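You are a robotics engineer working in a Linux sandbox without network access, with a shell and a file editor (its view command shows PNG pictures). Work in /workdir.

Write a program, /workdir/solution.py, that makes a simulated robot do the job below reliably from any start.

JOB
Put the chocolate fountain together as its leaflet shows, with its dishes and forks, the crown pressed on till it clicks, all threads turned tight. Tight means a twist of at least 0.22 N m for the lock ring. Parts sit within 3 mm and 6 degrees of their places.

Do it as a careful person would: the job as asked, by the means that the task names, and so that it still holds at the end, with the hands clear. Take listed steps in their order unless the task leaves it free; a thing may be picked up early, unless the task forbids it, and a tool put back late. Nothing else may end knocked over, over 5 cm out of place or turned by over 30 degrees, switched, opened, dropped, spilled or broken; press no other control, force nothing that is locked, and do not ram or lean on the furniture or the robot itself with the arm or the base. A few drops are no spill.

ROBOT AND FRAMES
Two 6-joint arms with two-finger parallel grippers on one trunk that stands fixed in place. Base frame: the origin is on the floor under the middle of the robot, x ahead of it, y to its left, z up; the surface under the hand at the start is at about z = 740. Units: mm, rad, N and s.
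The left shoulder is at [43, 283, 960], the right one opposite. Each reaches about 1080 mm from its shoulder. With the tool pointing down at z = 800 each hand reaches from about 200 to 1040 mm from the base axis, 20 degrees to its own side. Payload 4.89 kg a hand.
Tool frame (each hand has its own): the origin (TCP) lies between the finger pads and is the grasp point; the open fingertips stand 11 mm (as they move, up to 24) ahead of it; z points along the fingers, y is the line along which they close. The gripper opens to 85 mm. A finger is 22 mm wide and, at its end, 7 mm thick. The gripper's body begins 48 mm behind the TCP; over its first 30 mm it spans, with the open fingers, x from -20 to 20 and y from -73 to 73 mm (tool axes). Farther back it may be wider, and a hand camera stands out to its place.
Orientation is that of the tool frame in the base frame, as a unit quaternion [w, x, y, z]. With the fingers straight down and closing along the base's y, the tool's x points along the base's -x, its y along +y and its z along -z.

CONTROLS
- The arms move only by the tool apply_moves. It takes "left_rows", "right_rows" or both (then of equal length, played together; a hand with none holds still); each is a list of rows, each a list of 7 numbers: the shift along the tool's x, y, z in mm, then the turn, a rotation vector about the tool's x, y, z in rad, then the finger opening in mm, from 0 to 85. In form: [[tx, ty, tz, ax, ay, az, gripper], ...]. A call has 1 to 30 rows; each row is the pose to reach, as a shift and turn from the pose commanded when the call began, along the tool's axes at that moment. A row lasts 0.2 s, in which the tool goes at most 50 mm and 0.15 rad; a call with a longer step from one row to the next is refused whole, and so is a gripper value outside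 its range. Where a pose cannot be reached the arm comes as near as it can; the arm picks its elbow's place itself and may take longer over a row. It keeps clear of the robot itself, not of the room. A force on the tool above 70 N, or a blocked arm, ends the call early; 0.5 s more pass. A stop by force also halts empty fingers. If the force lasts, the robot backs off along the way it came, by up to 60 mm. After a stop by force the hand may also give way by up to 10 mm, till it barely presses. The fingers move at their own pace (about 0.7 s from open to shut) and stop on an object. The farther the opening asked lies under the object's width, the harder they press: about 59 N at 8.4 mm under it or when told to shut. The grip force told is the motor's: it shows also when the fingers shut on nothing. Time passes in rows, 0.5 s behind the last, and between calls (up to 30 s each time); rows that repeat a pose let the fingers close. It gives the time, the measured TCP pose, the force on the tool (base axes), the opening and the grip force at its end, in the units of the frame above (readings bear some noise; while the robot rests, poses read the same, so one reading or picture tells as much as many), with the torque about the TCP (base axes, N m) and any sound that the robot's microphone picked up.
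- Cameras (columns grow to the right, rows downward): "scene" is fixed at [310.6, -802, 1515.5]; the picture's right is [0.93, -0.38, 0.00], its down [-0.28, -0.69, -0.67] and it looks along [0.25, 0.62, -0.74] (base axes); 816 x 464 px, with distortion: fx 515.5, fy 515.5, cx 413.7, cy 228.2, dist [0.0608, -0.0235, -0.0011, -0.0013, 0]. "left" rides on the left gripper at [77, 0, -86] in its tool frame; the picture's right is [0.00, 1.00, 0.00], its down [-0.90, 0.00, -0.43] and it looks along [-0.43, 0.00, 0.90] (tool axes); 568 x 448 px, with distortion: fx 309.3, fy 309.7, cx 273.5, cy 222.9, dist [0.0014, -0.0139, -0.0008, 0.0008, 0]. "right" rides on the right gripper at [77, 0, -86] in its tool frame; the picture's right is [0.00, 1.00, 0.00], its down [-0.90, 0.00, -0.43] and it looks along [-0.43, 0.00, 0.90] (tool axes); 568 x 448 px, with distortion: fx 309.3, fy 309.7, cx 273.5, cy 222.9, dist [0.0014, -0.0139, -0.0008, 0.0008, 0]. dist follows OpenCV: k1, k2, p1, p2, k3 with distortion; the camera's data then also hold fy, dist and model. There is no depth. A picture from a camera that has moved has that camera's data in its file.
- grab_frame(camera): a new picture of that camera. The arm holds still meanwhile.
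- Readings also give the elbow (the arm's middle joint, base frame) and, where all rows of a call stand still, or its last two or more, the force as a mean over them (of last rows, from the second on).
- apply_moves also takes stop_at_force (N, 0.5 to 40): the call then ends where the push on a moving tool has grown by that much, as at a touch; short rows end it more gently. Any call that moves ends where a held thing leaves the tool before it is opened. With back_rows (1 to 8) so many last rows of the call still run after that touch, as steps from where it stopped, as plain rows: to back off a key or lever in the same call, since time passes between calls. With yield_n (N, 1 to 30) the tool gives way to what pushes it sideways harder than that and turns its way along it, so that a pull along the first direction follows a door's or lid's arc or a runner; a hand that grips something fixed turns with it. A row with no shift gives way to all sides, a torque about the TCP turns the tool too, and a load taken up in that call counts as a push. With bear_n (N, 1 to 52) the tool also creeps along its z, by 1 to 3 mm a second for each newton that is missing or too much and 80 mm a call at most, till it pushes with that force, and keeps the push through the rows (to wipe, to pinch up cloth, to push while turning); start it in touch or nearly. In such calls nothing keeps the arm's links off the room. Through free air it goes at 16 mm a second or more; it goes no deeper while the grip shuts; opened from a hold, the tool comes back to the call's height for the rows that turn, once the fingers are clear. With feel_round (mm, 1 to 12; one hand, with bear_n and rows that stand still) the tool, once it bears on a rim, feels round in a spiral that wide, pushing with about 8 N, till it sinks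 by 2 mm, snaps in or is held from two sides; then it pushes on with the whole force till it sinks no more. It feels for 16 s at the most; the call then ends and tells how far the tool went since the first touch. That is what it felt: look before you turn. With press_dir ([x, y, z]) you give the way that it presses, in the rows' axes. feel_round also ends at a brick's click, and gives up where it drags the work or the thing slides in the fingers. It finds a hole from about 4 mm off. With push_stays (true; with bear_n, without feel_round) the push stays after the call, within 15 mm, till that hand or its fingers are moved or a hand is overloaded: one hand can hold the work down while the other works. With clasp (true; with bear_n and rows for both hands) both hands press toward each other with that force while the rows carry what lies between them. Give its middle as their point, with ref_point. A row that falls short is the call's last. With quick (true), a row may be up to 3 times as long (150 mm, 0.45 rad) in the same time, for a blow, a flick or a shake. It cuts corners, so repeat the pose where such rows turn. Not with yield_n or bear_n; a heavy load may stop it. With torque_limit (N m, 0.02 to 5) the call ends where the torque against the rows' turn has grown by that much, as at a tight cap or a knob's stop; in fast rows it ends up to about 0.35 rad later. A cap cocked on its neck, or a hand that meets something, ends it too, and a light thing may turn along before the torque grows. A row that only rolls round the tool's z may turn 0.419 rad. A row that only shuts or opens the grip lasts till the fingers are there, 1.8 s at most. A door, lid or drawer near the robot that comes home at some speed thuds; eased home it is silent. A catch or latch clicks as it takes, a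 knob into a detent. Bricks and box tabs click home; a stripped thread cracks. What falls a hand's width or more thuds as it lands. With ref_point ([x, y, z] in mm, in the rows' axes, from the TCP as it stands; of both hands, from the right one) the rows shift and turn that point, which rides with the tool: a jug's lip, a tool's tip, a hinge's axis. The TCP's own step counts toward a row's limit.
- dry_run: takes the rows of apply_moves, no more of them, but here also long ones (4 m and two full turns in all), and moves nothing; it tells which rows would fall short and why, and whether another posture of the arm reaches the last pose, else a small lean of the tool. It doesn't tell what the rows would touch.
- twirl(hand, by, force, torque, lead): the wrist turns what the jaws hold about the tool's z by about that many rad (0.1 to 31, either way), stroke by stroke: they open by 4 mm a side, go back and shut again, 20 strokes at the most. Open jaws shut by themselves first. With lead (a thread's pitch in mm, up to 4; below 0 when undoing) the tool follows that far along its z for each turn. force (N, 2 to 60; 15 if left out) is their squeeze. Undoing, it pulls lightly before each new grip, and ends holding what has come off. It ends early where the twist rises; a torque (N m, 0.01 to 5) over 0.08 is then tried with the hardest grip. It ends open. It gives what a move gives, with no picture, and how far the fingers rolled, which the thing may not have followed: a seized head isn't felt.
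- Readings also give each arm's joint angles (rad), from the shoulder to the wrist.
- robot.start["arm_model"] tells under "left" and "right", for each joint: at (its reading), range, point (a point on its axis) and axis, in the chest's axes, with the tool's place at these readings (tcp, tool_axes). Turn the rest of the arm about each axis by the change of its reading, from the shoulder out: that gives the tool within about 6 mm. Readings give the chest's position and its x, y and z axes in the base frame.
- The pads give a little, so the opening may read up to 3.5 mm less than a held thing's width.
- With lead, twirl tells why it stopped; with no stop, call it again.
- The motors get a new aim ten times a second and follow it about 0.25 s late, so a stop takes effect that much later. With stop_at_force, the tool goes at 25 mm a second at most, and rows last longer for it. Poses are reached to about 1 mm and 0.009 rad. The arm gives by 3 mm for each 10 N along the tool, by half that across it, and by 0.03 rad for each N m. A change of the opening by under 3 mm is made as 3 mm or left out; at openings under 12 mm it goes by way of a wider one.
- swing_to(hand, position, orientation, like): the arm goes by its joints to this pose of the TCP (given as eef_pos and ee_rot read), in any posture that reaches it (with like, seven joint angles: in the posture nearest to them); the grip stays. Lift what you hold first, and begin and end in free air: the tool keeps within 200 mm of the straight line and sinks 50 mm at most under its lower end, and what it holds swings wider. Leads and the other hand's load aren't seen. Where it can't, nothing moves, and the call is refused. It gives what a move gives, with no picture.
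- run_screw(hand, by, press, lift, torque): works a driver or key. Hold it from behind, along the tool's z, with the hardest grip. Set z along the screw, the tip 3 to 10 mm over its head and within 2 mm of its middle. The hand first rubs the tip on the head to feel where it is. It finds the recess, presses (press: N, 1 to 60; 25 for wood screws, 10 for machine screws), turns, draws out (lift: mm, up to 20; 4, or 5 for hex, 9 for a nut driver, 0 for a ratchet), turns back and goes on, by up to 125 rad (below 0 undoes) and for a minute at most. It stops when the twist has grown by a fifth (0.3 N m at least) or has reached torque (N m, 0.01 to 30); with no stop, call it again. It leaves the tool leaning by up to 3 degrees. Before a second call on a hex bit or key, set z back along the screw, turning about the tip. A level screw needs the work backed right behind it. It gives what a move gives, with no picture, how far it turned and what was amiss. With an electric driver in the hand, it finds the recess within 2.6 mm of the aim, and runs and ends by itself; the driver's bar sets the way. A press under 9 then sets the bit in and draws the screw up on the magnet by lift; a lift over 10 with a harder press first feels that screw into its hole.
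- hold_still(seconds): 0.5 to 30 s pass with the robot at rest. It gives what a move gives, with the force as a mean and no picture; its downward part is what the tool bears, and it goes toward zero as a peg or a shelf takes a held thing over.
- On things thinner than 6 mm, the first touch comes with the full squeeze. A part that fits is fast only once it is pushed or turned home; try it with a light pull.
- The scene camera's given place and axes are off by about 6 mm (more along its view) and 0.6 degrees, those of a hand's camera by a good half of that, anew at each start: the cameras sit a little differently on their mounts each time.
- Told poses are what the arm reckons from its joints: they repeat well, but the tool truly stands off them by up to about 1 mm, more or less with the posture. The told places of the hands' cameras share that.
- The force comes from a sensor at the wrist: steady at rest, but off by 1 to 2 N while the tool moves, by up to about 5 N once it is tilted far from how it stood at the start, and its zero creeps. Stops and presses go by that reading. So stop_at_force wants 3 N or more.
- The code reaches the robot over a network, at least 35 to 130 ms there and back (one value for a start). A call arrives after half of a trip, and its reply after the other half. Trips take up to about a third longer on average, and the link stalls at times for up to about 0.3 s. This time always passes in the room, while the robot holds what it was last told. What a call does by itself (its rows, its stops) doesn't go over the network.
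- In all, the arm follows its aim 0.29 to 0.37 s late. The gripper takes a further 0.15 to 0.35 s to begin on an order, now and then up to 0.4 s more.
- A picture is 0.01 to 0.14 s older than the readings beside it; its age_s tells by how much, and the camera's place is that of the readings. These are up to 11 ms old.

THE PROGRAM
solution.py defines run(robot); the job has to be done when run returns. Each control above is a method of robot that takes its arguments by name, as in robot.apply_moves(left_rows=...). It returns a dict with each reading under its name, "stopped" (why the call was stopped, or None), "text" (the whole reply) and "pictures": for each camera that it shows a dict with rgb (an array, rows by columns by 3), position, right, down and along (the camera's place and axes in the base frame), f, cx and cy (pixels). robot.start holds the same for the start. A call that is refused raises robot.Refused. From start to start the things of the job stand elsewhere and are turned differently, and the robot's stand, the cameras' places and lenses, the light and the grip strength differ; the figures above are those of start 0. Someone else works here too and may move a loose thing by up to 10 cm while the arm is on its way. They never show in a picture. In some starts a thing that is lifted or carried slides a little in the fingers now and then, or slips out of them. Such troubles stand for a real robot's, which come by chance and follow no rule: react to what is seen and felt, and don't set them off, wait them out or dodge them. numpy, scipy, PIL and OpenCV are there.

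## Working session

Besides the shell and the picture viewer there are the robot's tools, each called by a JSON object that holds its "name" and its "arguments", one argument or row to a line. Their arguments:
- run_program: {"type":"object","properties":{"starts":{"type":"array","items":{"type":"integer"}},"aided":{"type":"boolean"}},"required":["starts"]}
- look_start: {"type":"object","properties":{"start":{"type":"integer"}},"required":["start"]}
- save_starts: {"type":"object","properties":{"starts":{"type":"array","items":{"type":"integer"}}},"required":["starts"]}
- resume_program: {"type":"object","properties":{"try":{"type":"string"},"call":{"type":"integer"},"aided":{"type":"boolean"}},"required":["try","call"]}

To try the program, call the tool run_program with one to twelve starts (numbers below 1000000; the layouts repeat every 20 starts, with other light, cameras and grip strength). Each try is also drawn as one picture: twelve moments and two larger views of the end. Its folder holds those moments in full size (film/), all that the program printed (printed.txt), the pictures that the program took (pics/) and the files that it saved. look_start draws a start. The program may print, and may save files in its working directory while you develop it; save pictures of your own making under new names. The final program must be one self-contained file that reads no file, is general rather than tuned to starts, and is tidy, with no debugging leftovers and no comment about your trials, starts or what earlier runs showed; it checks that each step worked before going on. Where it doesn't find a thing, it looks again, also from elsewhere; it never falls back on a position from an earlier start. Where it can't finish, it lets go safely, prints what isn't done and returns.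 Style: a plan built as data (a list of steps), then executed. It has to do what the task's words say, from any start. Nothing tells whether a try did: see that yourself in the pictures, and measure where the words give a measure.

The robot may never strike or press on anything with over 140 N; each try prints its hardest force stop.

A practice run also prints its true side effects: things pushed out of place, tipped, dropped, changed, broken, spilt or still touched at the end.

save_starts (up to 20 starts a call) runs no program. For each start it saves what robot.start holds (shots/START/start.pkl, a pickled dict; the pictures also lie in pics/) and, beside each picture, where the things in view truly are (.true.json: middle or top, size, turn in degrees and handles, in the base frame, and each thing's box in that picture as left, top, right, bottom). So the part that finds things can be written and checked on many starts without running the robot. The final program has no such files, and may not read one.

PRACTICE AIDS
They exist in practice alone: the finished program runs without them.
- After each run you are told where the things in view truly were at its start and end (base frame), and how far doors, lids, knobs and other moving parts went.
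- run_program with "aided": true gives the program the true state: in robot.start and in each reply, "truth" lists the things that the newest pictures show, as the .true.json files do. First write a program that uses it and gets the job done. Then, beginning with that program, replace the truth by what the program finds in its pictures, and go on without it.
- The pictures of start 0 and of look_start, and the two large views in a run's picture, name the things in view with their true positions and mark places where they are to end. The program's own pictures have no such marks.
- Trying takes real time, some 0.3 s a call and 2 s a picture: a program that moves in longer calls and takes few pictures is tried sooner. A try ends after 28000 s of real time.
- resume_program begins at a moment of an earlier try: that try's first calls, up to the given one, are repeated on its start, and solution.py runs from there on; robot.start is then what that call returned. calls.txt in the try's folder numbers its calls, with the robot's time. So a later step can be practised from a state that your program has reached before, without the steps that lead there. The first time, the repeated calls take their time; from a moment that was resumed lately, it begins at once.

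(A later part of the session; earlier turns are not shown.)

```bash
cd /workdir; awk '/done: crown pressed/{f=1} f{print}' runs/025_start312/notes.txt | grep -v TOOLDIFF | uniq | cut -c1-200 | head -70; echo; grep -B7 "has shifted" runs/025_start302/notes.txt | grep -v TOOLDIFF | cut -c1-200
```

```text
done: crown pressed till it clicks
    choice 0.45 right [ 844.8 -140.8  746.3] [-1.7 -0.8 -0. ]
    sight fork 0.39 [ 0.2 -0.7 -0. ] [(0.39, array([ 0.2, -0.7,  0. ]))] | err [ 0.  -0.5  0.3] tilt 90 90.0 #95
    sight fork 0.39 [-0.1 -0.2 -0. ] [(0.39, array([-0.1, -0.2,  0. ]))] | err [-0.1 -0.7  0.3] tilt 90 90.0 #96
    grip 12.3 12.6 [0.1 0.1 0. ]
    load [0.5, 0.48, 0.48, 0.48, 0.47] moved [ 1.6  0.2 -2.1] [-0.1 -0.   0.1] | err [-3.4  1.7  2.1] tilt 0 0.2 #97
    fountain 0.58 0.14 [-0.5  0.2 -0. ] -0.1
    said t=785 [733.2 145.7 938.7] w 12.3 F [-0.1, 0.4, 2.0] ['stopped in row 5 (right hand): the force on the tool changed by as much as was asked; ']
    down [ 0.7  0.9 57.8]
    load [0.5, 0.48, 0.41, 0.46, 0.47] moved [ 0.4 -1.3 -0.2] [ 0.6 -0.  -0.6] | err [-3.6  1.6  2.2] tilt 1 1.1 #98
    fountain 0.62 0.14 [-0.1  0.2 -0. ] -0.0
    said t=790 [734.  144.6 938.8] w 12.3 F [-0.1, -0.1, 2.3] ['stopped in row 5 (right hand): the force on the tool changed by as much as was asked; ']
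    down [ 0.9  0.3 57.7]
  the fork does not go onto its seat
    put down 0.45 [ 497.3 -221.5  763.1] [-1.4 -0.8 -0. ] 1.57
    said t=801 [ 496.3 -221.2  766.5] w 12.3 F [1.2, 0.9, 0.8] ['stopped in row 17 (right hand): the force on the tool changed by as much as was asked; ']
    found fork 0.35 [ 488.2 -172.4  746.3] 1.57 | err [-0.8 -0.4  0.3] tilt 90 90.0
    choice 0.37 right [ 488.2 -172.4  746.3] [-1.4 -0.8  0. ]
    sight fork 0.42 [ 0.6 -0.3 -0. ] [(0.42, array([ 0.6, -0.3,  0. ]))] | err [-0.2 -0.7  0.3] tilt 90 90.0 #101
    sight fork 0.38 [ 0.2 -0.1 -0. ] [(0.38, array([ 0.2, -0.1,  0. ]))] | err [-0.1 -0.8  0.3] tilt 90 90.0 #102
    grip 12.3 12.6 [-0.2 -0.2 -0.5]
    load [0.56, 0.53, 0.53, 0.54, 0.46] moved [-1.  -0.2 -0.3] [ 0.2  0.  -0.2] | err [-4.1  1.4  1.8] tilt 5 0.5 #103
    fountain 0.59 0.14 [ 0.1  0.1 -0. ] -0.1
    said t=835 [730.2 146.5 938.3] w 12.3 F [-0.3, 0.7, 2.3] ['stopped in row 5 (right hand): the force on the tool changed by as much as was asked; ']
    down [-0.2  1.1 57.7]
    load [0.52, 0.5, 0.48, 0.48, 0.54] moved [-1.7 -0.6  4.6] [ 0.3  0.  -0.3] | err [ 0.4 -0.  -0.2] tilt 5 0.4 #104
    fountain 0.61 0.14 [-0.1 -0.  -0. ] 0.1
    load [0.57, 0.55, 0.51, 0.55, 0.47] moved [-0.  -0.   0.2] [ 0. -0. -0.] | err [ 0.8 -0.2 -0.5] tilt 5 0.4 #105
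    fountain 0.63 0.15 [-0. -0. -0.] 0.0
    said t=843 [725.8 147.2 938.2] w 12.3 F [-0.1, 0.3, 1.5] ['stopped in row 6 (right hand): the force on the tool changed by as much as was asked; ']
    down [-0.4 -0.1 55.4]
  the fork does not go onto its seat
    put down 0.07 [ 497.9 -223.1  770.8] [-1.4 -0.8 -0. ] 1.57
    said t=854 [ 498.9 -223.   766.3] w 12.3 F [1.0, 0.4, 1.3] ['stopped in row 15 (right hand): the force on the tool changed by as much as was asked; ']
    found fork 0.33 [ 490.6 -175.4  746.3] 1.57 | err [-0.4 -0.4  0.3] tilt 90 90.0
    choice 0.36 right [ 490.6 -175.4  746.3] [-1.4 -0.8  0. ]
    sight fork 0.39 [ 0.4 -0.2 -0. ] [(0.39, array([ 0.4, -0.2,  0. ]))] | err [ 0.  -0.6  0.3] tilt 90 90.0 #108
    sight fork 0.37 [ 0.1  0.  -0. ] [(0.37, array([ 0.1, -0. ,  0. ]))] | err [ 0.2 -0.5  0.3] tilt 90 90.0 #109
    grip 12.3 12.6 [-0.5  0.1 -0.1]
    load [0.52, 0.5, 0.51, 0.42, 0.34] moved [0.2 0.3 0.8] [ 0.1 -0.  -0.1] | err [-0.   0.4 -0.6] tilt 0 0.1 #110
    fountain 0.62 0.14 [-0.1 -0.2 -0. ] -0.0
    said t=891 [730.1 145.6 881.7] w 12.3 F [0.8, 0.5, 1.8] ['stopped in row 19 (right hand): the force on the tool changed by as much as was asked; ']
    down [ 0.5  0.4 -0.3]
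    check fork 0.54 0.74 [ 0.8 -0.6 -0.7] 0.5 | err [ 0.4  0.5 -0.7] tilt 0 0.5 #111
done: fork 1 into its holder
    choice 0.61 right [ 626.8 -250.1  746.3] [-1.7 -0.8  0. ]
    sight fork 0.38 [-0.  -0.2 -0. ] [(0.38, array([-0. , -0.2,  0. ]))] | err [-0.2 -0.3  0.3] tilt 90 90.0 #112
    sight fork 0.37 [ 0.2 -0.1 -0. ] [(0.38, array([ 0.2, -0.1,  0. ]))] | err [-0.  -0.4  0.3] tilt 90 90.0 #113
    grip 12.3 12.6 [-0.1 -0.1  0.2]
    load [0.5, 0.48, 0.53, 0.5, 0.42] moved [-0.9  0.2  2.7] [-0. -0.  0.] | err [ 0.5 -0.   0.1] tilt 2 0.1 #114
    fountain 0.64 0.21 [ 0.2 -0.3  0. ] 0.3
    said t=921 [686.4 140.3 891.7] w 12.3 F [-0.3, -0.6, 0.5] ['stopped in row 17 (right hand): the force on the tool changed by as much as was asked; ']
    down [0.5 0.3 9.1]
    said t=924 [687.6 140.2 882.2] w 12.3 F [0.9, 0.2, 2.7] ['stopped in row 5 (right hand): the force on the tool changed by as much as was asked; ']
    down [ 1.4 -0.5 -0.4]
    check fork 0.56 0.74 [ 1.2 -0.3 -0.7] 0.4 | err [ 0.2  0.2 -0.7] tilt 0 0.4 #115
done: fork 2 into its holder
    choice 0.76 right [ 669.3 -243.9  746.3] [-1.6 -0.8  0. ]
    sight fork 0.41 [-0.3 -1.1 -0. ] [(0.4, array([-0.3, -1.1,  0. ]))] | err [ 0.1 -1.   0.3] tilt 90 90.0 #116
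    sight fork 0.37 [ 0.3  0.1 -0. ] [(0.37, array([0.3, 0. , 0. ]))] | err [ 0.4 -0.9  0.3] tilt 90 90.0 #117
    grip 12.3 12.6 [-0.5  0.4 -0.6]
    load [0.58, 0.56, 0.56, 0.48, 0.45] moved [-0.8  0.2  1.8] [ 0.  0. -0.] | err [-0.1  0.2 -0.2] tilt 2 0.0 #118
    fountain 0.63 0.11 [-0.4 -1.   0. ] 0.2
    said t=955 [764.2 -57.2 881.5] w 12.3 F [1.5, 1.5, 1.2] ['stopped in row 19 (right hand): the force on the tool changed by as much as was asked; ']
    down [0.9 0.8 0. ]
    check fork 0.45 0.74 [ 0.7  0.3 -0.4] 0.4 | err [-0.3  0.6 -0.4] tilt 0 0.4 #119
done: fork 3 into its holder
    choice 0.44 right [ 731.6 -231.9  746.3] [-1.9 -0.8 -0. ]
    sight fork 0.4 [-0.3 -0.9 -0. ] [(0.4, array([-0.3, -0.9,  0. ]))] | err [ 0.3 -0.8  0.3] tilt 90 90.0 #120
    sight fork 0.39 [-0.1  0.1 -0. ] [(0.39, array([-0.1,  0.1,  0. ]))] | err [ 0.2 -0.7  0.3] tilt 90 90.0 #121

    TRUTH elsewhere plastic auger [734.0, 193.0, 751.0] 90 believed [727.5 197.2 751. ] pic 43 tool [688.4 215.9 817.7]
    sight auger 0.22 [ 0.7 -0.6 -0. ] [(0.21, array([ 3.8, -2. ,  0. ]))] | err [-5.8  3.6 -0. ] tilt 90 90.0 #43
    sight auger 0.17 [-0. -0. -0.] [(0.16, array([ 1.8, -0.2,  0. ]))] | err [-5.8  3.6 -0. ] tilt 90 90.0 #44
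    grip 21.1 22.0 [-0.  -0.5 -0.3]
    load [0.17, 0.14, 0.17, 0.13, 0.16] moved [-0.6 -0.3  1.3] [ 0.3 -0.6 -0.5] | err [-1.9  0.2  5.2] tilt 1 0.8 #45
  the auger has shifted in the fingers
--
    choice 0.55 left [780.9 165.4 760.5] [ 1.4 -0.6 -0. ]
    sight tower 0.21 [ 0.4  0.8 -0. ] [(0.21, array([0.4, 0.8, 0. ]))] | err [ 0.3  1.2 -0.5] tilt 95 95.1 #80
    sight tower 0.19 [-0.2  0.2 -0. ] [(0.19, array([-0.2,  0.2,  0. ]))] | err [ 0.   1.4 -0.5] tilt 95 95.1 #81
    grip 29.7 29.7 [ 0.7  0.1 -0.2]
    load [0.19, 0.14, 0.18, 0.18, 0.18] moved [ 1.1  1.7 -0.5] [-0.2  0.2  0.2] | err [-1.9  1.3  0.5] tilt 1 0.3 #82
  the tower has shifted in the fingers
```

```bash
cd /workdir; ls; cat build.py; wc -l src/*.py; diff -r src tmp/src_024 && echo same
```

```text
build.py
dev.py
devtail.py
dimfit.py
dims.py
droptail.py
ed.py
geo.py
lib0.py
lib1.py
mont.py
pics
py
rep.py
runs
shots
solution.py
src
start0
tmp
import glob,sys
s=''.join(open(f).read() for f in sorted(glob.glob('/workdir/src/*.py')))
if 'final' in sys.argv: s=''.join(l for l in s.splitlines(True) if not l.rstrip().endswith('#dev'))
else: s+=open('/workdir/devtail.py').read()
if 'drop' in sys.argv: s+=open('/workdir/droptail.py').read()
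open('/workdir/solution.py','w').write(s); compile(s,'solution.py','exec'); print(len(s.splitlines()),'lines')
  303 src/a_geometry.py
  103 src/b_shapes.py
  417 src/c_vision.py
  342 src/d_arm.py
  647 src/e_job.py
 1812 total
same
```

```bash
cd /workdir; cat src/e_job.py
```

```text
# ---------------------------------------------------------------- the job

SEEN = 0.2  # the merit from which a thing counts as seen
SURE = 0.28  # the same for a thing that may have fallen, and lie in any way
HARD = 7  # the cost from which a pose is not used
FLAT = [8, 8, 0, 0, 0, 0.06]  # how a thing that stands on the table may be off


@dataclass(frozen=True)
class Seat:
    """Where a part belongs."""
    part: Part
    foot: tuple  # in the frame of the fountain's base
    entry: float  # from how far above that it has to come straight down
    proud: float = 0.0  # how much higher it may stay till it is turned or pressed home


class Job:
    """The robot, what it knows of the table, and what it can do there."""

    def __init__(self, robot):
        self.robot = robot
        self.arms = [Arm(robot, 'left'), Arm(robot, 'right')]
        self.base, self.leaflets, self.clutter = None, [], Cloud(np.zeros((0, 3)), 0)
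        self.loose, self.fitted, self.begun = [], {}, []
        self.corners = np.array([[250.0, -700], [1200, 600]])  # of the part of the table that is searched
        self.surveyed = False
        self.trail = np.array([600.0, 0, TABLE])  # where a part was last sought

    # ------------------------------------------------------------ getting about

    @property
    def floor(self):
        """The hands stay high till it is known what stands on the table."""
        return Plane(UP, TABLE if self.surveyed else TABLE + 170)

    @property
    def fountain(self):
        return [self.base, *self.fitted.values()] if self.base else []

    @property
    def things(self):
        return self.fountain + self.leaflets + self.loose

    @property
    def clicked(self):
        return any(arm.clicked for arm in self.arms)

    def obstacles(self, arm):
        other = self.arms[arm is self.arms[0]]
        parked = Cloud(other.balls([other.home], 85)[0][0], 50)
        return [self.floor, Plane([-1, 0, 0], -self.corners[1, 0]), self.clutter, parked, *self.things]

    def place_of(self, seat):
        return self.base.pose.outer(seat.foot)

    def travel(self, arm, goal):
        for other in self.arms:
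            if other is not arm:
                self.park(other, other.home)
        for _ in range(3):
            arm.play(find_way(arm, goal, self.obstacles(arm)))
            if length(arm.tool.p - goal.p) < 3:
                return
        raise Setback('the arm fell short of its goal')

    def park(self, arm, goal):
        if length(arm.aim.p - goal.p) > 10:
            arm.spread()
            arm.play(find_way(arm, goal, [self.floor, self.clutter, *self.things]))

    def look_at(self, point, distance, earlier=()):
        """A picture of a point from a free side, well apart from the earlier views."""
        choices = []
        for arm in self.arms:
            tools, costs = [], []
            for yaw, pitch in itertools.product(circle(12), (-0.2, 0.1, 0.4)):
                sight = attitude(yaw, pitch) @ [-0.43, 0, 0.9]
                eye = point - sight * distance
                hidden = not unhidden(point[None] - sight * 30, eye, lambda p: distance_to(self.things, p))[0]
                tools.append(Pose(eye - attitude(yaw, pitch) @ [77, 0, -86], attitude(yaw, pitch)))
                costs.append(length(tools[-1].p - arm.aim.p) / 600 + 5 * hidden
                             + sum(4 * np.exp(-length(eye - view.camera.p) / 120) for view in earlier))
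            costs = costs + strain(arm, tools, 0, 85, [Plane(UP, TABLE + 150), *self.obstacles(arm)])
            choices.append((costs.min(), arm, tools[costs.argmin()]))
        cost, arm, tool = min(choices, key=lambda choice: choice[0])
        if not np.isfinite(cost):
            raise Setback('there is no free place to look from')
        arm.spread()
        self.travel(arm, tool)
        return arm.look()

    def look_round(self, point, distance, earlier=(), count=2):
        views = []
        for _ in range(count):
            views.append(self.look_at(point, distance, [*earlier, *views]))
        return views

    # ------------------------------------------------------------ finding things

    def sweep(self, arm, again=0):
        """Pictures of the arm's half of the table from high above; from other places each time again."""
        outer, inner = (290, 20) if arm.side == 'left' else (-430, -130)
        views = []
        for x, y, pitch in ((450, outer, 0), (700, outer, 0.15), (700, inner, 0.15), (450, inner, 0)):
            yaw = (0, -0.6, 0.6)[again % 3]
            arm.spread()
            self.travel(arm, Pose([x - 30 * again, y + 130 * yaw, 1080], attitude(yaw, pitch + 0.05 * again)))
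            views.append(arm.look())
        return views

    def find_base(self, views):
        rests = [Pose(R=turn(UP * yaw)) for yaw in circle(90)]
        found = search(BASE, rests, views, (330, -420), (980, 420), step=6, count=4)
        note('base', [round(f[0], 2) for f in found])  #dev
        return found[0][1] if found and found[0][0] > SEEN else None

    def find_leaflets(self, views):
        rests = [Pose(R=turn(UP * yaw)) for yaw in np.arange(-0.35, 0.36, 0.035)]
        self.leaflets = []
        for score, thing in search(LEAFLET, rests, views, (600, -600), (1200, 1000), step=8):
            if score > SEEN and all(length(thing.pose.p - other.pose.p) > 380 for other in self.leaflets):
                self.leaflets.append(thing)
            note('leaflet', round(score, 2), thing.pose.p, thing in self.leaflets)  #dev

    def missing(self, part):
        return part.count - sum(thing.shape is part for thing in self.things)

    @property
    def lacking(self):
        return [part for part in PARTS if self.missing(part)]

    def find_parts(self, parts, views, corners, enough, any_way=True, perched=False):
        """Adds the missing parts that the pictures show with enough merit to the map; gives doubtful ones."""
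        found, added, corners = [], [], np.clip(corners, *self.corners)
        for part in filter(self.missing, parts):
            rests = part.rests(part.tilts if any_way else part.tilts[:1])
            flat = search(part, rests, views, *corners, self.things, count=4 + 3 * self.missing(part))
            found += flat
            if perched and sum(score > SURE for score, _ in flat) < self.missing(part):
                found += search_perched(part, views, *corners, self.things)
        found.sort(key=lambda entry: -entry[0])

        def wanted(thing):
            return (self.missing(thing.shape) and thing.middle[0] < self.corners[1, 0] - 20
                    and not any(overlap(thing, other) for other in added))

        for score, thing in found:
            if score > enough and wanted(thing):
                added.append(thing)
                self.loose.append(thing)
                note('found', thing.shape.name, round(score, 2), thing.middle, round(thing.pose.lean, 2), check=thing)  #dev
        return [thing for score, thing in found if score > SEEN / 2 and wanted(thing)]

    def inspect(self, doubtful, perched=False):
        """Looks closely at things that may be missing parts."""
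        for thing in doubtful:
            if self.missing(thing.shape):
                note('inspect', thing.shape.name, thing.middle, round(thing.pose.lean, 2))  #dev
                views = self.look_round(thing.middle, 260, count=3)
                patch = around(thing.middle, thing.shape.reach + 30)
                self.find_parts([thing.shape], views, patch, SEEN, perched=perched)

    def calibrate(self, arm, views):
        """Fits the arm's camera mount, and the base with it, to pictures of the base from all round."""
        for back, yaw, pitch in ((150, 0, 0.5), (0, 0, 0), (0, 1.9, 0), (0, -1.9, 0)):
            self.travel(arm, Pose(self.base.pose.p + [-back, 0, 210], attitude(yaw, pitch)))
            views.append(arm.look())
        fit([self.base], views, FLAT, reaches=(10, 8, 6, 4, 3, 2, 1.5, 1.5), calibrate=True)
        note('calibrated', match(self.base, views), self.base.pose.p, arm.mount.pose.p)  #dev
        if match(self.base, views[-4:])[0] < 0.4:
            self.base, arm.mount.pose = None, Pose()
            raise Setback('the base is not where it was seen')

    def survey(self, attempt):
        """Finds the base, calibrates both cameras on it, and finds everything else."""
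        views = []
        for arm in self.arms:
            own = self.sweep(arm, attempt)
            self.base = self.base or self.find_base(own)
            if not self.base:
                raise Setback('the base is not in sight')
            self.find_leaflets(views + own)
            self.calibrate(arm, own)
            views += own
        self.find_leaflets(views)
        self.corners[:, 0] = find_front(views), min((t.pose.p[0] for t in self.leaflets), default=970) + 195
        doubtful = self.find_parts(PARTS, views, self.corners, SEEN, any_way=False)
        self.clutter = find_clutter(views, self.things, *self.corners)
        self.inspect(doubtful[:4])
        self.comb(PARTS)
        self.surveyed = True

    def review(self, views, place, reach):
        """Strikes from the map the loose things round a place that the pictures show to be gone; gives them."""
        gone = []
        for thing in [thing for thing in self.loose if length((thing.middle - place)[:2]) < reach]:
            covers, probe = [other for other in self.things if other is not thing], Thing(thing.shape, thing.pose)
            fit([probe], views, [2, 2, 0, 0, 0, 0.03], covers=covers)
            quality, coverage = match(probe, views, covers)
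            note('review', thing.shape.name, round(quality, 2), round(coverage, 2), probe.middle - thing.middle) if quality < 0.3 and coverage > 0.5 else None  #dev
            if coverage > 0.5 and quality < SEEN:
                self.loose.remove(thing)
                gone.append(thing)
        return gone

    def hunt(self, place):
        """Brings the map up to date round a place, and seeks the missing parts there."""
        views, self.trail = [], np.r_[place[:2], TABLE + 20]
        for again in (False, True):
            if not again or self.lacking:
                views += self.look_round(self.trail, 380, views)
                self.review(views, place, 220)
                doubtful = self.find_parts(PARTS, views, around(place, 240), SURE, perched=again)
                self.inspect(doubtful[:3] if again else doubtful[:1], perched=again)

    def comb(self, parts):
        """Seeks these parts patch by patch all over the table, if they are missing."""
        (near, right), (far, left) = self.corners
        places = lattice(np.linspace(near + 110, far - 150, 3), np.linspace(right + 130, left - 130, 5), [TABLE + 20])
        for place in sorted(places.reshape(-1, 3), key=lambda place: length(place - self.trail)):
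            if any(map(self.missing, parts)):
                self.inspect(self.find_parts(parts, self.look_round(place, 380), around(place, 180), SURE)[:1])
        for part in filter(self.missing, parts):
            raise Impasse(f'the {part.name} is nowhere to be seen')

    def sight(self, thing, view):
        """Fits a loose thing to a close picture, and makes sure that it is still where it was."""
        self.loose.remove(thing)
        part, mark = thing.shape, thing.pose.outer(thing.shape.mark[1])
        guesses = [Thing(part, thing.pose @ Pose(R=turn(UP * spin))) for spin in circle(1 if part.round else 8)]
        for guess in guesses:
            settle(guess, [view], self.things, (5, 4, 3, 2, 1.5, 1.5))
        score, best = max(((merit(guess, [view], self.things), guess) for guess in guesses), key=lambda e: e[0])
        rests = part.rests([min(part.tilts, key=lambda tilt: abs(tilt - thing.pose.lean))])
        rivals = search(part, list(rests), [view], *around(mark, 30), self.things, step=2, count=3)
        note('sight', part.name, round(score, 2), best.middle - thing.middle, [(round(s, 2), t.middle - thing.middle) for s, t in rivals[:1]], show=(view, [best]), check=best)  #dev
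        if rivals and rivals[0][0] > score + 0.04:
            score, best = rivals[0]
        ends = np.outer([0, part.height], UP)
        if score < 0.6 * SEEN or length(best.pose.outer(ends) - thing.pose.outer(ends)).max() > 7:
            raise Setback(f'the {part.name} is not where it was', mark)
        thing.pose = best.pose
        self.loose.append(thing)

    def shift_fountain(self, motion):
        for thing in self.fountain:
            thing.pose = motion @ thing.pose

    def sight_fountain(self, view, covers=(), swivel=0.0):
        """Fits the fountain, which may have turned by swivel, to a picture. If it is gone, it is sought."""
        before, covers = self.base.pose, [*covers, *self.fountain]
        turns = [before @ Pose(R=turn(UP * yaw)) @ before.inverse() for yaw in np.arange(-swivel, swivel + 0.001, 0.015)]
        self.shift_fountain(likeliest(turns, self.base, view, covers)[0])
        fit(self.fountain, [view], [2, 2, 0, 0, 0, 0.015], covers=covers)
        quality, coverage = match(self.base, [view], covers)
        note('fountain', round(quality, 2), round(coverage, 2), self.base.pose.p - before.p, round(np.degrees(turn_vector(self.base.pose.R @ before.R.T)[2]), 1))  #dev
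        if quality < 0.25 and coverage > 0.1:
            base = self.find_base(self.look_round(before.outer(UP * 230), 260, count=3))
            if not base:
                raise Setback('the base is not in sight')
            self.shift_fountain(base.pose @ self.base.pose.inverse())
            raise Setback('the fountain is not where it was')

    def sight_load(self, arm, view):
        """Fits the held part to a picture, as it may have slid or swung in the fingers.

        A fork is seen edge on, so that its swing doesn't show; one that has moved far is taken anew.
        """
        part, start = arm.held.shape, view.tool @ arm.held.pose
        pads, doubt = view.tool @ Pose([0, 0, 12]), 0.003
        swings = [0] if part is FORK else np.arange(-0.36, 0.37, 0.03)
        slides = [pads @ Pose([x, 0, z], turn([0, swing, 0])) @ pads.inverse()
                  for x, z, swing in itertools.product(range(-12, 13, 2), range(-8, 17, 2), swings)]
        sway = (0.04, 0.03, 0.04) if part is BASIN else (0.012, 0 if part is FORK else 0.015, 0.012)
        found = []
        for slide in [Pose()] + likeliest(slides, Thing(part, start), view, doubt=doubt)[:4]:
            thing = Thing(part, slide @ start)
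            fit([thing], [view], [1.5, 1, 1, *sway], view.tool.R)
            shift = length(thing.pose.outer(part.hull) - start.outer(part.hull)).max()
            found.append((match(thing, [view])[0] - doubt * shift + 0.02 * (not found), shift, thing))
        quality, shift, thing = max(found, key=lambda entry: entry[0])
        note('load', [round(f[0], 2) for f in found], 'moved', (thing.pose.p - start.p) @ view.tool.R, np.degrees(turn_vector(thing.pose.R @ start.R.T) @ view.tool.R), show=(view, [thing, *self.fountain]), check=thing)  #dev
< truncated lines 284-342 >
...s(best[1][1]))[best[1][2]][1][best[1][3]].R)) or ()))  #dev
        return best[1]

    def shove(self, things):
        """Pushes one of these parts, which the fingers can't get round, toward the open, if there is a way to."""
        best = (HARD, None)
        for thing, angle, aside in itertools.product(things, circle(12), (0, -4, 4)):
            line = Pose(thing.pose.outer(thing.shape.mark[1]) * [1, 1, 0], turn(UP * (thing.pose.heading + angle)))
            hull = thing.pose.outer(thing.shape.hull)
            ahead, across, _ = line.inner(hull).T
            first = ahead[np.abs(across - aside) < 12].min(initial=0) - 22
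            for arm, yaw in itertools.product(self.arms, (0, np.pi)):
                others = [obstacle for obstacle in self.obstacles(arm) if obstacle is not thing]
                tools = [line @ Pose([first + step, aside, TABLE + 3 + fingertip(0)], attitude(yaw))
                         for step in range(0, 81, 20)]
                room = [distance_to(others[1:], hull[::5] + line.R[:, 0] * step).min() for step in (20, 45, 70)]
                cost = crowding(min(room) + 3, 1.5) + 2 * crowding(room[-1], 15) - first / 100
                if cost < best[0] and tools[-1].p[0] > self.corners[0, 0] + 100:
                    cost += strain(arm, tools, 0, 0, others).max() + strain(arm, tools[:1], 90, 0, [*others, thing])[0]
                    best = min(best, (cost, (arm, tools[0], tools[-1])), key=lambda entry: entry[0])
        if best[1]:
            arm, start, end = best[1]
            note('shove', round(best[0], 2), arm.side, start.p, end.p)  #dev
            arm.opening = 0.0
            self.travel(arm, start + UP * 90)
            arm.retreat = start + UP * 90
            if not arm.creep(start, 6):
                arm.retreat = None
                arm.creep(end, 8)
            arm.back_out(arm.aim + UP * 90)
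            raise Setback(f'the {things[0].shape.name} had to be pushed into the open', end.p)

    def take(self, seat):
        """Picks up a part for the seat, or at least so that it can be set down better; gives the arm."""
        part = seat.part
        if not any(thing.shape is part for thing in self.loose):
            self.comb([part])
        things = [thing for thing in self.loose if thing.shape is part]
        choice = (self.choose(things, lambda *hold: self.onto_seat(*hold, seat)) or self.choose(things, self.onto_table)
                  or self.shove(things) or self.choose(things, self.onto_table, 2 * HARD))
        if not choice:
            raise Impasse(f'there is no way to take the {part.name}')
        arm, thing, way, index = choice

        def grasp():
            return list(grips(thing))[way][1][index]

        rise = UP * self.headroom(thing, grasp())
        arm.opening = self.gape(clamped(thing, grasp()))
        self.travel(arm, grasp() + rise)
        view = arm.look()
        self.sight(thing, view)
        for other in self.review([view], thing.middle, 160):
            raise Setback(f'the {other.shape.name} is not where it was', thing.middle)
        arm.glide(grasp() + rise - UP * 12)
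        arm.retreat = grasp() + rise
        if arm.creep(grasp(), 6) and arm.tool.p[2] - grasp().p[2] > 3:
            raise Setback(f'the hand met something on its way down to the {part.name}', thing.middle)
        self.sight(thing, arm.look())
        width = span(clamped(thing, arm.tool))
        arm.set_fingers(width - 9)
        note('grip', arm.width, round(width, 1), arm.tool.p - grasp().p)  #dev
        for each in self.arms:
            each.clicked = False
        if not -min(3.5, width / 2) < arm.width - width < 4:
            raise Setback(f'the fingers did not get hold of the {part.name}', thing.middle)
        self.loose.remove(thing)
        arm.held = clamped(thing, arm.tool)
        arm.back_out(arm.aim + rise)
        return arm

    def lower(self, arm, seat):
        """Aims the held part at its seat and lets it down; tells whether it got there."""
        def tool(height):
            return carrying(arm.aim, arm.held, self.place_of(seat) + UP * height)

        def seated():
            off = (arm.tool @ arm.held.pose).p - self.place_of(seat)
            note('down', off)  #dev
            return length(off[:2]) < 5 and -3.5 < off[2] < seat.proud + 3

        for _ in range(3):
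            view = arm.look()
            self.sight_fountain(view, [self.sight_load(arm, view)])
            goal = tool(seat.entry + 10)
            off = length((goal.p - arm.aim.p)[:2]) + 60 * length(turn_vector(goal.R @ arm.aim.R.T))
            arm.glide(goal if off < 3 else tool(seat.entry + 20), step=10)
            if off < 3:
                break
        arm.retreat = tool(seat.entry + 25)
        if arm.creep(tool(-6)) and not seated() and seat.part is not FORK:
            arm.bear_down(10, feel_round=4)
            arm.creep(arm.aim + UP * (tool(-6).p[2] - arm.aim.p[2]))
        for angle in circle(4):
            if seat.part is FORK and not seated() and arm.tool.p[2] < tool(20).p[2]:
                aside = turn(UP * angle) @ [1.5, 0, 0]
                arm.glide(tool(arm.tool.p[2] - tool(0).p[2] + 4) + aside)
                arm.creep(tool(-6) + aside, 6)
        return seated()

    def let_go(self, arm):
        """Opens the fingers and gives the thing that they held, where it is now."""
        load, arm.held = arm.held, None
        thing = Thing(load.shape, arm.tool @ load.pose)
        arm.set_fingers(max(self.gape(load), arm.width + 12))
        return thing

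    def check(self, seat, views, proud=0.0):
        """Whether the pictures show the part on its seat, or no more than proud above it."""
        thing = Thing(seat.part, self.fitted[seat].pose)
        covers = [other for other in self.fountain if other is not self.fitted[seat]]
        fit([thing], views, [1.5, 1.5, 1.5, 0.015, 0.015, 0 if seat.part.round else 0.3], covers=covers)
        quality, coverage = match(thing, views, covers)
        off = thing.pose.p - self.place_of(seat)
        note('check', seat.part.name, round(quality, 2), round(coverage, 2), off, round(np.degrees(thing.pose.lean), 1), show=(views[-1], [thing, *self.fountain]), check=thing)  #dev
        if quality > SEEN:
            self.fitted[seat].pose = thing.pose
        return quality > SEEN and length(off[:2]) < 4 and -4 < off[2] < proud + 3.5 and thing.pose.lean < 0.1

    def confirm(self, seat, views, proud=0.0):
        """Makes sure that a part is on its seat, with further pictures if these leave a doubt."""
        if not (self.check(seat, views, proud)
                or self.check(seat, self.look_round(self.fitted[seat].middle, 260), proud)):
            del self.fitted[seat]
            raise Setback(f'the {seat.part.name} is not on its seat', self.place_of(seat))

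    def assemble(self, attempt, seat):
        """Sets a part on its seat, and before it any that has been knocked off its own."""
        if seat not in self.begun:
            self.begun.append(seat)
        for due in self.begun:
            if due not in self.fitted:
                self.fetch(due)

    def fetch(self, seat):
        """Takes a part from the table and sets it on its seat."""
        arm = self.take(seat)
        cost, tool = self.onto_seat(arm, arm.aim, arm.held, seat)
        if cost > HARD:
            raise Setback(f'the {seat.part.name} has to be set down and taken anew')
        self.travel(arm, tool + UP * (seat.entry + 25))
        for _ in range(2):
            if self.lower(arm, seat):
                break
            arm.glide(arm.retreat, step=8)
        else:
            raise Setback(f'the {seat.part.name} does not go onto its seat')
        thing = self.fitted[seat] = self.let_go(arm)
        arm.back_out(arm.aim + UP * max(seat.entry + 25, self.headroom(thing, arm.aim)))
        self.confirm(seat, [arm.look()], seat.proud)

    def over(self, point, opening, rise):
        """Brings an arm, fingers down, to rise over the pose that has its fingertips at the point."""
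        tools = [Pose(point + UP * fingertip(opening), attitude(yaw)) for yaw in (-0.6, 0, 0.6)]
        costs = [strain(arm, [tool + UP * 20 for tool in tools], rise, opening, self.obstacles(arm))
                 + length(arm.aim.p - point) / 500 for arm in self.arms]
        which, index = np.unravel_index(np.argmin(costs), np.shape(costs))
        arm = self.arms[which]
        arm.opening = opening
        self.travel(arm, tools[index] + UP * rise)
        self.sight_fountain(arm.look())
        return arm

    def tighten(self, attempt, seat, torque):
        """Turns the lock ring down its thread till the twist reaches torque."""
        ring = self.fitted[seat]
        height = UP * (ring.pose.p[2] - self.place_of(seat)[2])
        arm = self.over(self.place_of(seat) + height + UP * 5, 66.0, 60)
        goal = Pose(self.place_of(seat) + height + UP * (4 + fingertip(RING.width)), arm.aim.R)
        arm.retreat = goal + UP * 60
        arm.glide(goal + UP * 30)
        arm.creep(goal)
        for _ in range(5):
            reply = self.robot.twirl(hand=arm.side, by=25, force=15, torque=torque, lead=2)
            arm.follow(reply, None)
            said(arm, reply, {'twirl': 1})  #dev
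            if 'rose to the torque' in reply['text']:
                break
        tight = 'rose to the torque' in reply['text']
        ring.pose = Pose(self.place_of(seat))
        arm.back_out(arm.aim + UP * 60)
        view = arm.look()
        self.sight_fountain(view, swivel=0.75)
        if not (tight and self.check(seat, [view])):
            raise Setback('the lock ring is not tight')

    def press(self, attempt, seat):
        """Presses the crown down by its rim till it clicks."""
        arm = self.over(self.place_of(seat) + UP * CROWN.height, 34.0, 40)
        goal = Pose(self.place_of(seat) + UP * (CROWN.height + fingertip(34)), arm.aim.R)
        arm.retreat = goal + UP * 40
        arm.glide(goal + UP * 15)
        arm.creep(goal - UP * 3, 5)
        for force in (25, 40, 52):
            if not self.clicked:
                arm.bear_down(force)
        arm.back_out(arm.retreat)
        if not self.clicked:
            raise Setback('the crown has not clicked')

    def look_over(self, attempt):
        """Looks at the fountain from both sides, and sets right what has left its seat."""
        self.assemble(attempt, self.begun[-1])
        views = []
        for side in (-1, 1):
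            views.append(self.look_at(self.base.pose.outer([110 * side, 0, 100]), 300, views))
        for seat in self.begun:
            if match(self.fitted[seat], views, self.fountain)[1] > 0.4:
                self.confirm(seat, views)

    def put_down(self, arm):
        """Sets the held part down on the table, and gives the place."""
        cost, goal = self.onto_table(arm, arm.aim, arm.held)
        if not np.isfinite(cost):
            goal = arm.held.source.pose @ arm.held.pose.inverse()
        above = goal + UP * (self.headroom(Thing(arm.held.shape, goal @ arm.held.pose), goal) + 15)
        note('put down', round(cost, 2), goal.p, attitude_angles(goal.R), round((goal @ arm.held.pose).lean, 2))  #dev
        self.travel(arm, above)
        arm.retreat = above
        arm.creep(goal - UP * 8, 5)
        thing = self.let_go(arm)
        arm.back_out(above)
        return thing.middle

    def free_hands(self):
        """Gets the hands empty and out into the open; gives the place where a part was set down."""
        place = None
        for arm in self.arms:
            if arm.lost_load():
                arm.held = None
            if arm.retreat:
                if not arm.held:
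                    arm.set_fingers(max(arm.opening, arm.width + 12))
                arm.back_out(arm.retreat)
            if arm.held:
                place = self.put_down(arm)
        return place

    def recover(self, setback):
        """Frees the hands, and finds out how things stand now."""
        place = self.free_hands()
        place = setback.place if place is None else place
        if self.surveyed and place is not None:
            for seat, thing in list(self.fitted.items())[-1:]:
                if length((place - thing.middle)[:2]) < 150 and seat.part in (AUGER, TOWER):
                    self.confirm(seat, [self.look_at(thing.middle, 260)])
            self.hunt(place)

    def withdraw(self, attempt):
        """Draws both hands back, to where they overlook the table."""
        self.free_hands()
        for arm in self.arms:
            self.park(arm, Pose([340, 330 * arm.sign, 1180], attitude(-0.7 * arm.sign, 0.25)))


# ---------------------------------------------------------------- the plan

RING_SEAT = Seat(RING, (0, 0, 65), entry=43, proud=9)
CROWN_SEAT = Seat(CROWN, (0, 0, 200.5), entry=12, proud=2.5)

PLAN = [
    ('find the base and the parts', Job.survey),
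    *((f'dish {n} into its well', Job.assemble, Seat(DISH, (*well, 16), entry=12)) for n, well in enumerate(WELLS, 1)),
    ('basin over the boss', Job.assemble, Seat(BASIN, (0, 0, 62), entry=46)),
    ('lock ring onto the boss', Job.assemble, RING_SEAT),
    ('lock ring turned tight', Job.tighten, RING_SEAT, 0.32),
    ('auger onto the drive pin', Job.assemble, Seat(AUGER, (0, 0, 94), entry=14)),
    ('tower over the auger', Job.assemble, Seat(TOWER, (0, 0, 79), entry=129)),
    ('large tier onto the tower', Job.assemble, Seat(LARGE_TIER, (0, 0, 101), entry=110)),
    ('medium tier onto the tower', Job.assemble, Seat(MEDIUM_TIER, (0, 0, 133), entry=78)),
    ('small tier onto the tower', Job.assemble, Seat(SMALL_TIER, (0, 0, 163), entry=48)),
    ('crown onto the tower', Job.assemble, CROWN_SEAT),
    ('crown pressed till it clicks', Job.press, CROWN_SEAT),
    *((f'fork {n} into its holder', Job.assemble, Seat(FORK, (*hole, 28), entry=56)) for n, hole in enumerate(HOLES, 1)),
    ('all looked over', Job.look_over),
    ('hands clear', Job.withdraw),
]


def carry_out(job, action, arguments=(), attempts=10):
    """Does one step, trying again after setbacks; gives the reason if it can't be done."""
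    trouble = None
    for attempt in range(attempts):
        try:
            if trouble and action is not Job.withdraw:
                job.recover(trouble)
            action(job, attempt, *arguments)
            return None
        except Setback as setback:
            print(f'  {setback}')
            trouble = setback
        except (Impasse, job.robot.Refused) as reason:
            return reason
    return trouble


def run(robot):
    job = Job(robot)
    watch(job)  #dev
    for index, (name, action, *arguments) in enumerate(PLAN):
        reason = carry_out(job, action, arguments)
        if reason:
            carry_out(job, Job.withdraw)
            print(f'Stopped: {reason}. Not done: ' + '; '.join(step[0] for step in PLAN[index:-1]))
            return
        print(f'done: {name}')
```

```bash
cd /workdir; sed -n 280,345p src/e_job.py
```

```text
            shift = length(thing.pose.outer(part.hull) - start.outer(part.hull)).max()
            found.append((match(thing, [view])[0] - doubt * shift + 0.02 * (not found), shift, thing))
        quality, shift, thing = max(found, key=lambda entry: entry[0])
        note('load', [round(f[0], 2) for f in found], 'moved', (thing.pose.p - start.p) @ view.tool.R, np.degrees(turn_vector(thing.pose.R @ start.R.T) @ view.tool.R), show=(view, [thing, *self.fountain]), check=thing)  #dev
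        if quality < SEEN or part is FORK and shift > 7:
            raise Setback(f'the {part.name} has shifted in the fingers')
        arm.held.pose = view.tool.inverse() @ thing.pose
        return thing

    # ------------------------------------------------------------ handling parts

    @staticmethod
    def gape(load):
        """The opening with which the fingers pass a load."""
        return span(load) + (30 if load.shape is BASIN else 14 if load.shape is FORK else 22)

    @staticmethod
    def headroom(thing, tool):
        """How far over a grasp the fingertips are well clear of the thing."""
        top = thing.pose.outer(thing.shape.hull)[:, 2].max()
        return top + 30 - tool.outer([(x, y, 24) for x in (-11, 11) for y in (-20, 20)])[:, 2].min()

    def easiest(self, arm, load, tools, rise, costs):
        """Of some tool poses for setting down a load, the cost and the pose of the best."""
        obstacles = [obstacle for obstacle in self.obstacles(arm) if obstacle is not load.source]
        costs = costs + strain(arm, tools, rise, self.gape(load), obstacles)
        return costs.min(), tools[costs.argmin()]

    def onto_seat(self, arm, tool, load, seat):
        """The best way to set a load on its seat."""
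        tools = [carrying(tool, load, self.place_of(seat), spin) for spin in circle(24)]
        return self.easiest(arm, load, tools, seat.entry + 25, 0.05 * np.abs(wrap(circle(24))))

    def onto_table(self, arm, tool, load):
        """The best way to set a load on a free spot of the table, in its usual rest or the next to it."""
        spots = lattice(np.arange(self.corners[0, 0] + 100, 800, 25), range(-500, 400, 25), [TABLE]).reshape(-1, 3)
        others = [self.clutter.tree.data, *(t.pose.outer(t.shape.hull) for t in self.things if t is not load.source)]
        room = cKDTree(np.vstack(others) * [1, 1, 0] + UP * TABLE).query(spots)[0]
        spot = spots[np.argmax(np.minimum(room, 140) - 0.1 * length(spots - [600, 250 * arm.sign, TABLE]))]
        tools, costs = [], []
        for (rank, tilt), spin in itertools.product(enumerate(load.shape.tilts[:2]), circle(12)):
            trial = carrying(tool, load, spot, spin, tilt)
            pose = trial @ load.pose
            foot = np.r_[pose.outer(load.shape.middle)[:2], pose.outer(load.shape.hull)[:, 2].min()]
            tools.append(trial + (spot - foot))
            costs.append(2 * rank + 0.5 * (1 - arm.sign * pose.axis[1]))
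        return self.easiest(arm, load, tools, 60, costs)

    def choose(self, things, setting, limit=HARD):
        """The best of these things to take and set down so, as (arm, thing, index of the way, of the pose)."""
        best = (limit, None)
        for arm, thing in itertools.product(self.arms, things):
            extra = 0.4 * (length(arm.aim.p - arm.home.p) < 10) + max(0, -arm.sign * thing.middle[1]) / 300
            for way, (cost, tools) in enumerate(grips(thing)):
                if cost + extra >= best[0]:
                    continue
                rise, opening = self.headroom(thing, tools[0]), self.gape(clamped(thing, tools[0]))
                costs = strain(arm, tools, rise, opening, self.obstacles(arm), target=thing)
                tool, cost = tools[costs.argmin()], cost + extra + costs.min()
                if cost < best[0]:
                    cost += setting(arm, tool, clamped(thing, tool))[0]
                    best = min(best, (cost, (arm, thing, way, costs.argmin())), key=lambda entry: entry[0])
        note('choice', round(best[0], 2), *(best[1] and (best[1][0].side, best[1][1].middle, attitude_angles(list(grips(best[1][1]))[best[1][2]][1][best[1][3]].R)) or ()))  #dev
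        return best[1]

    def shove(self, things):
```

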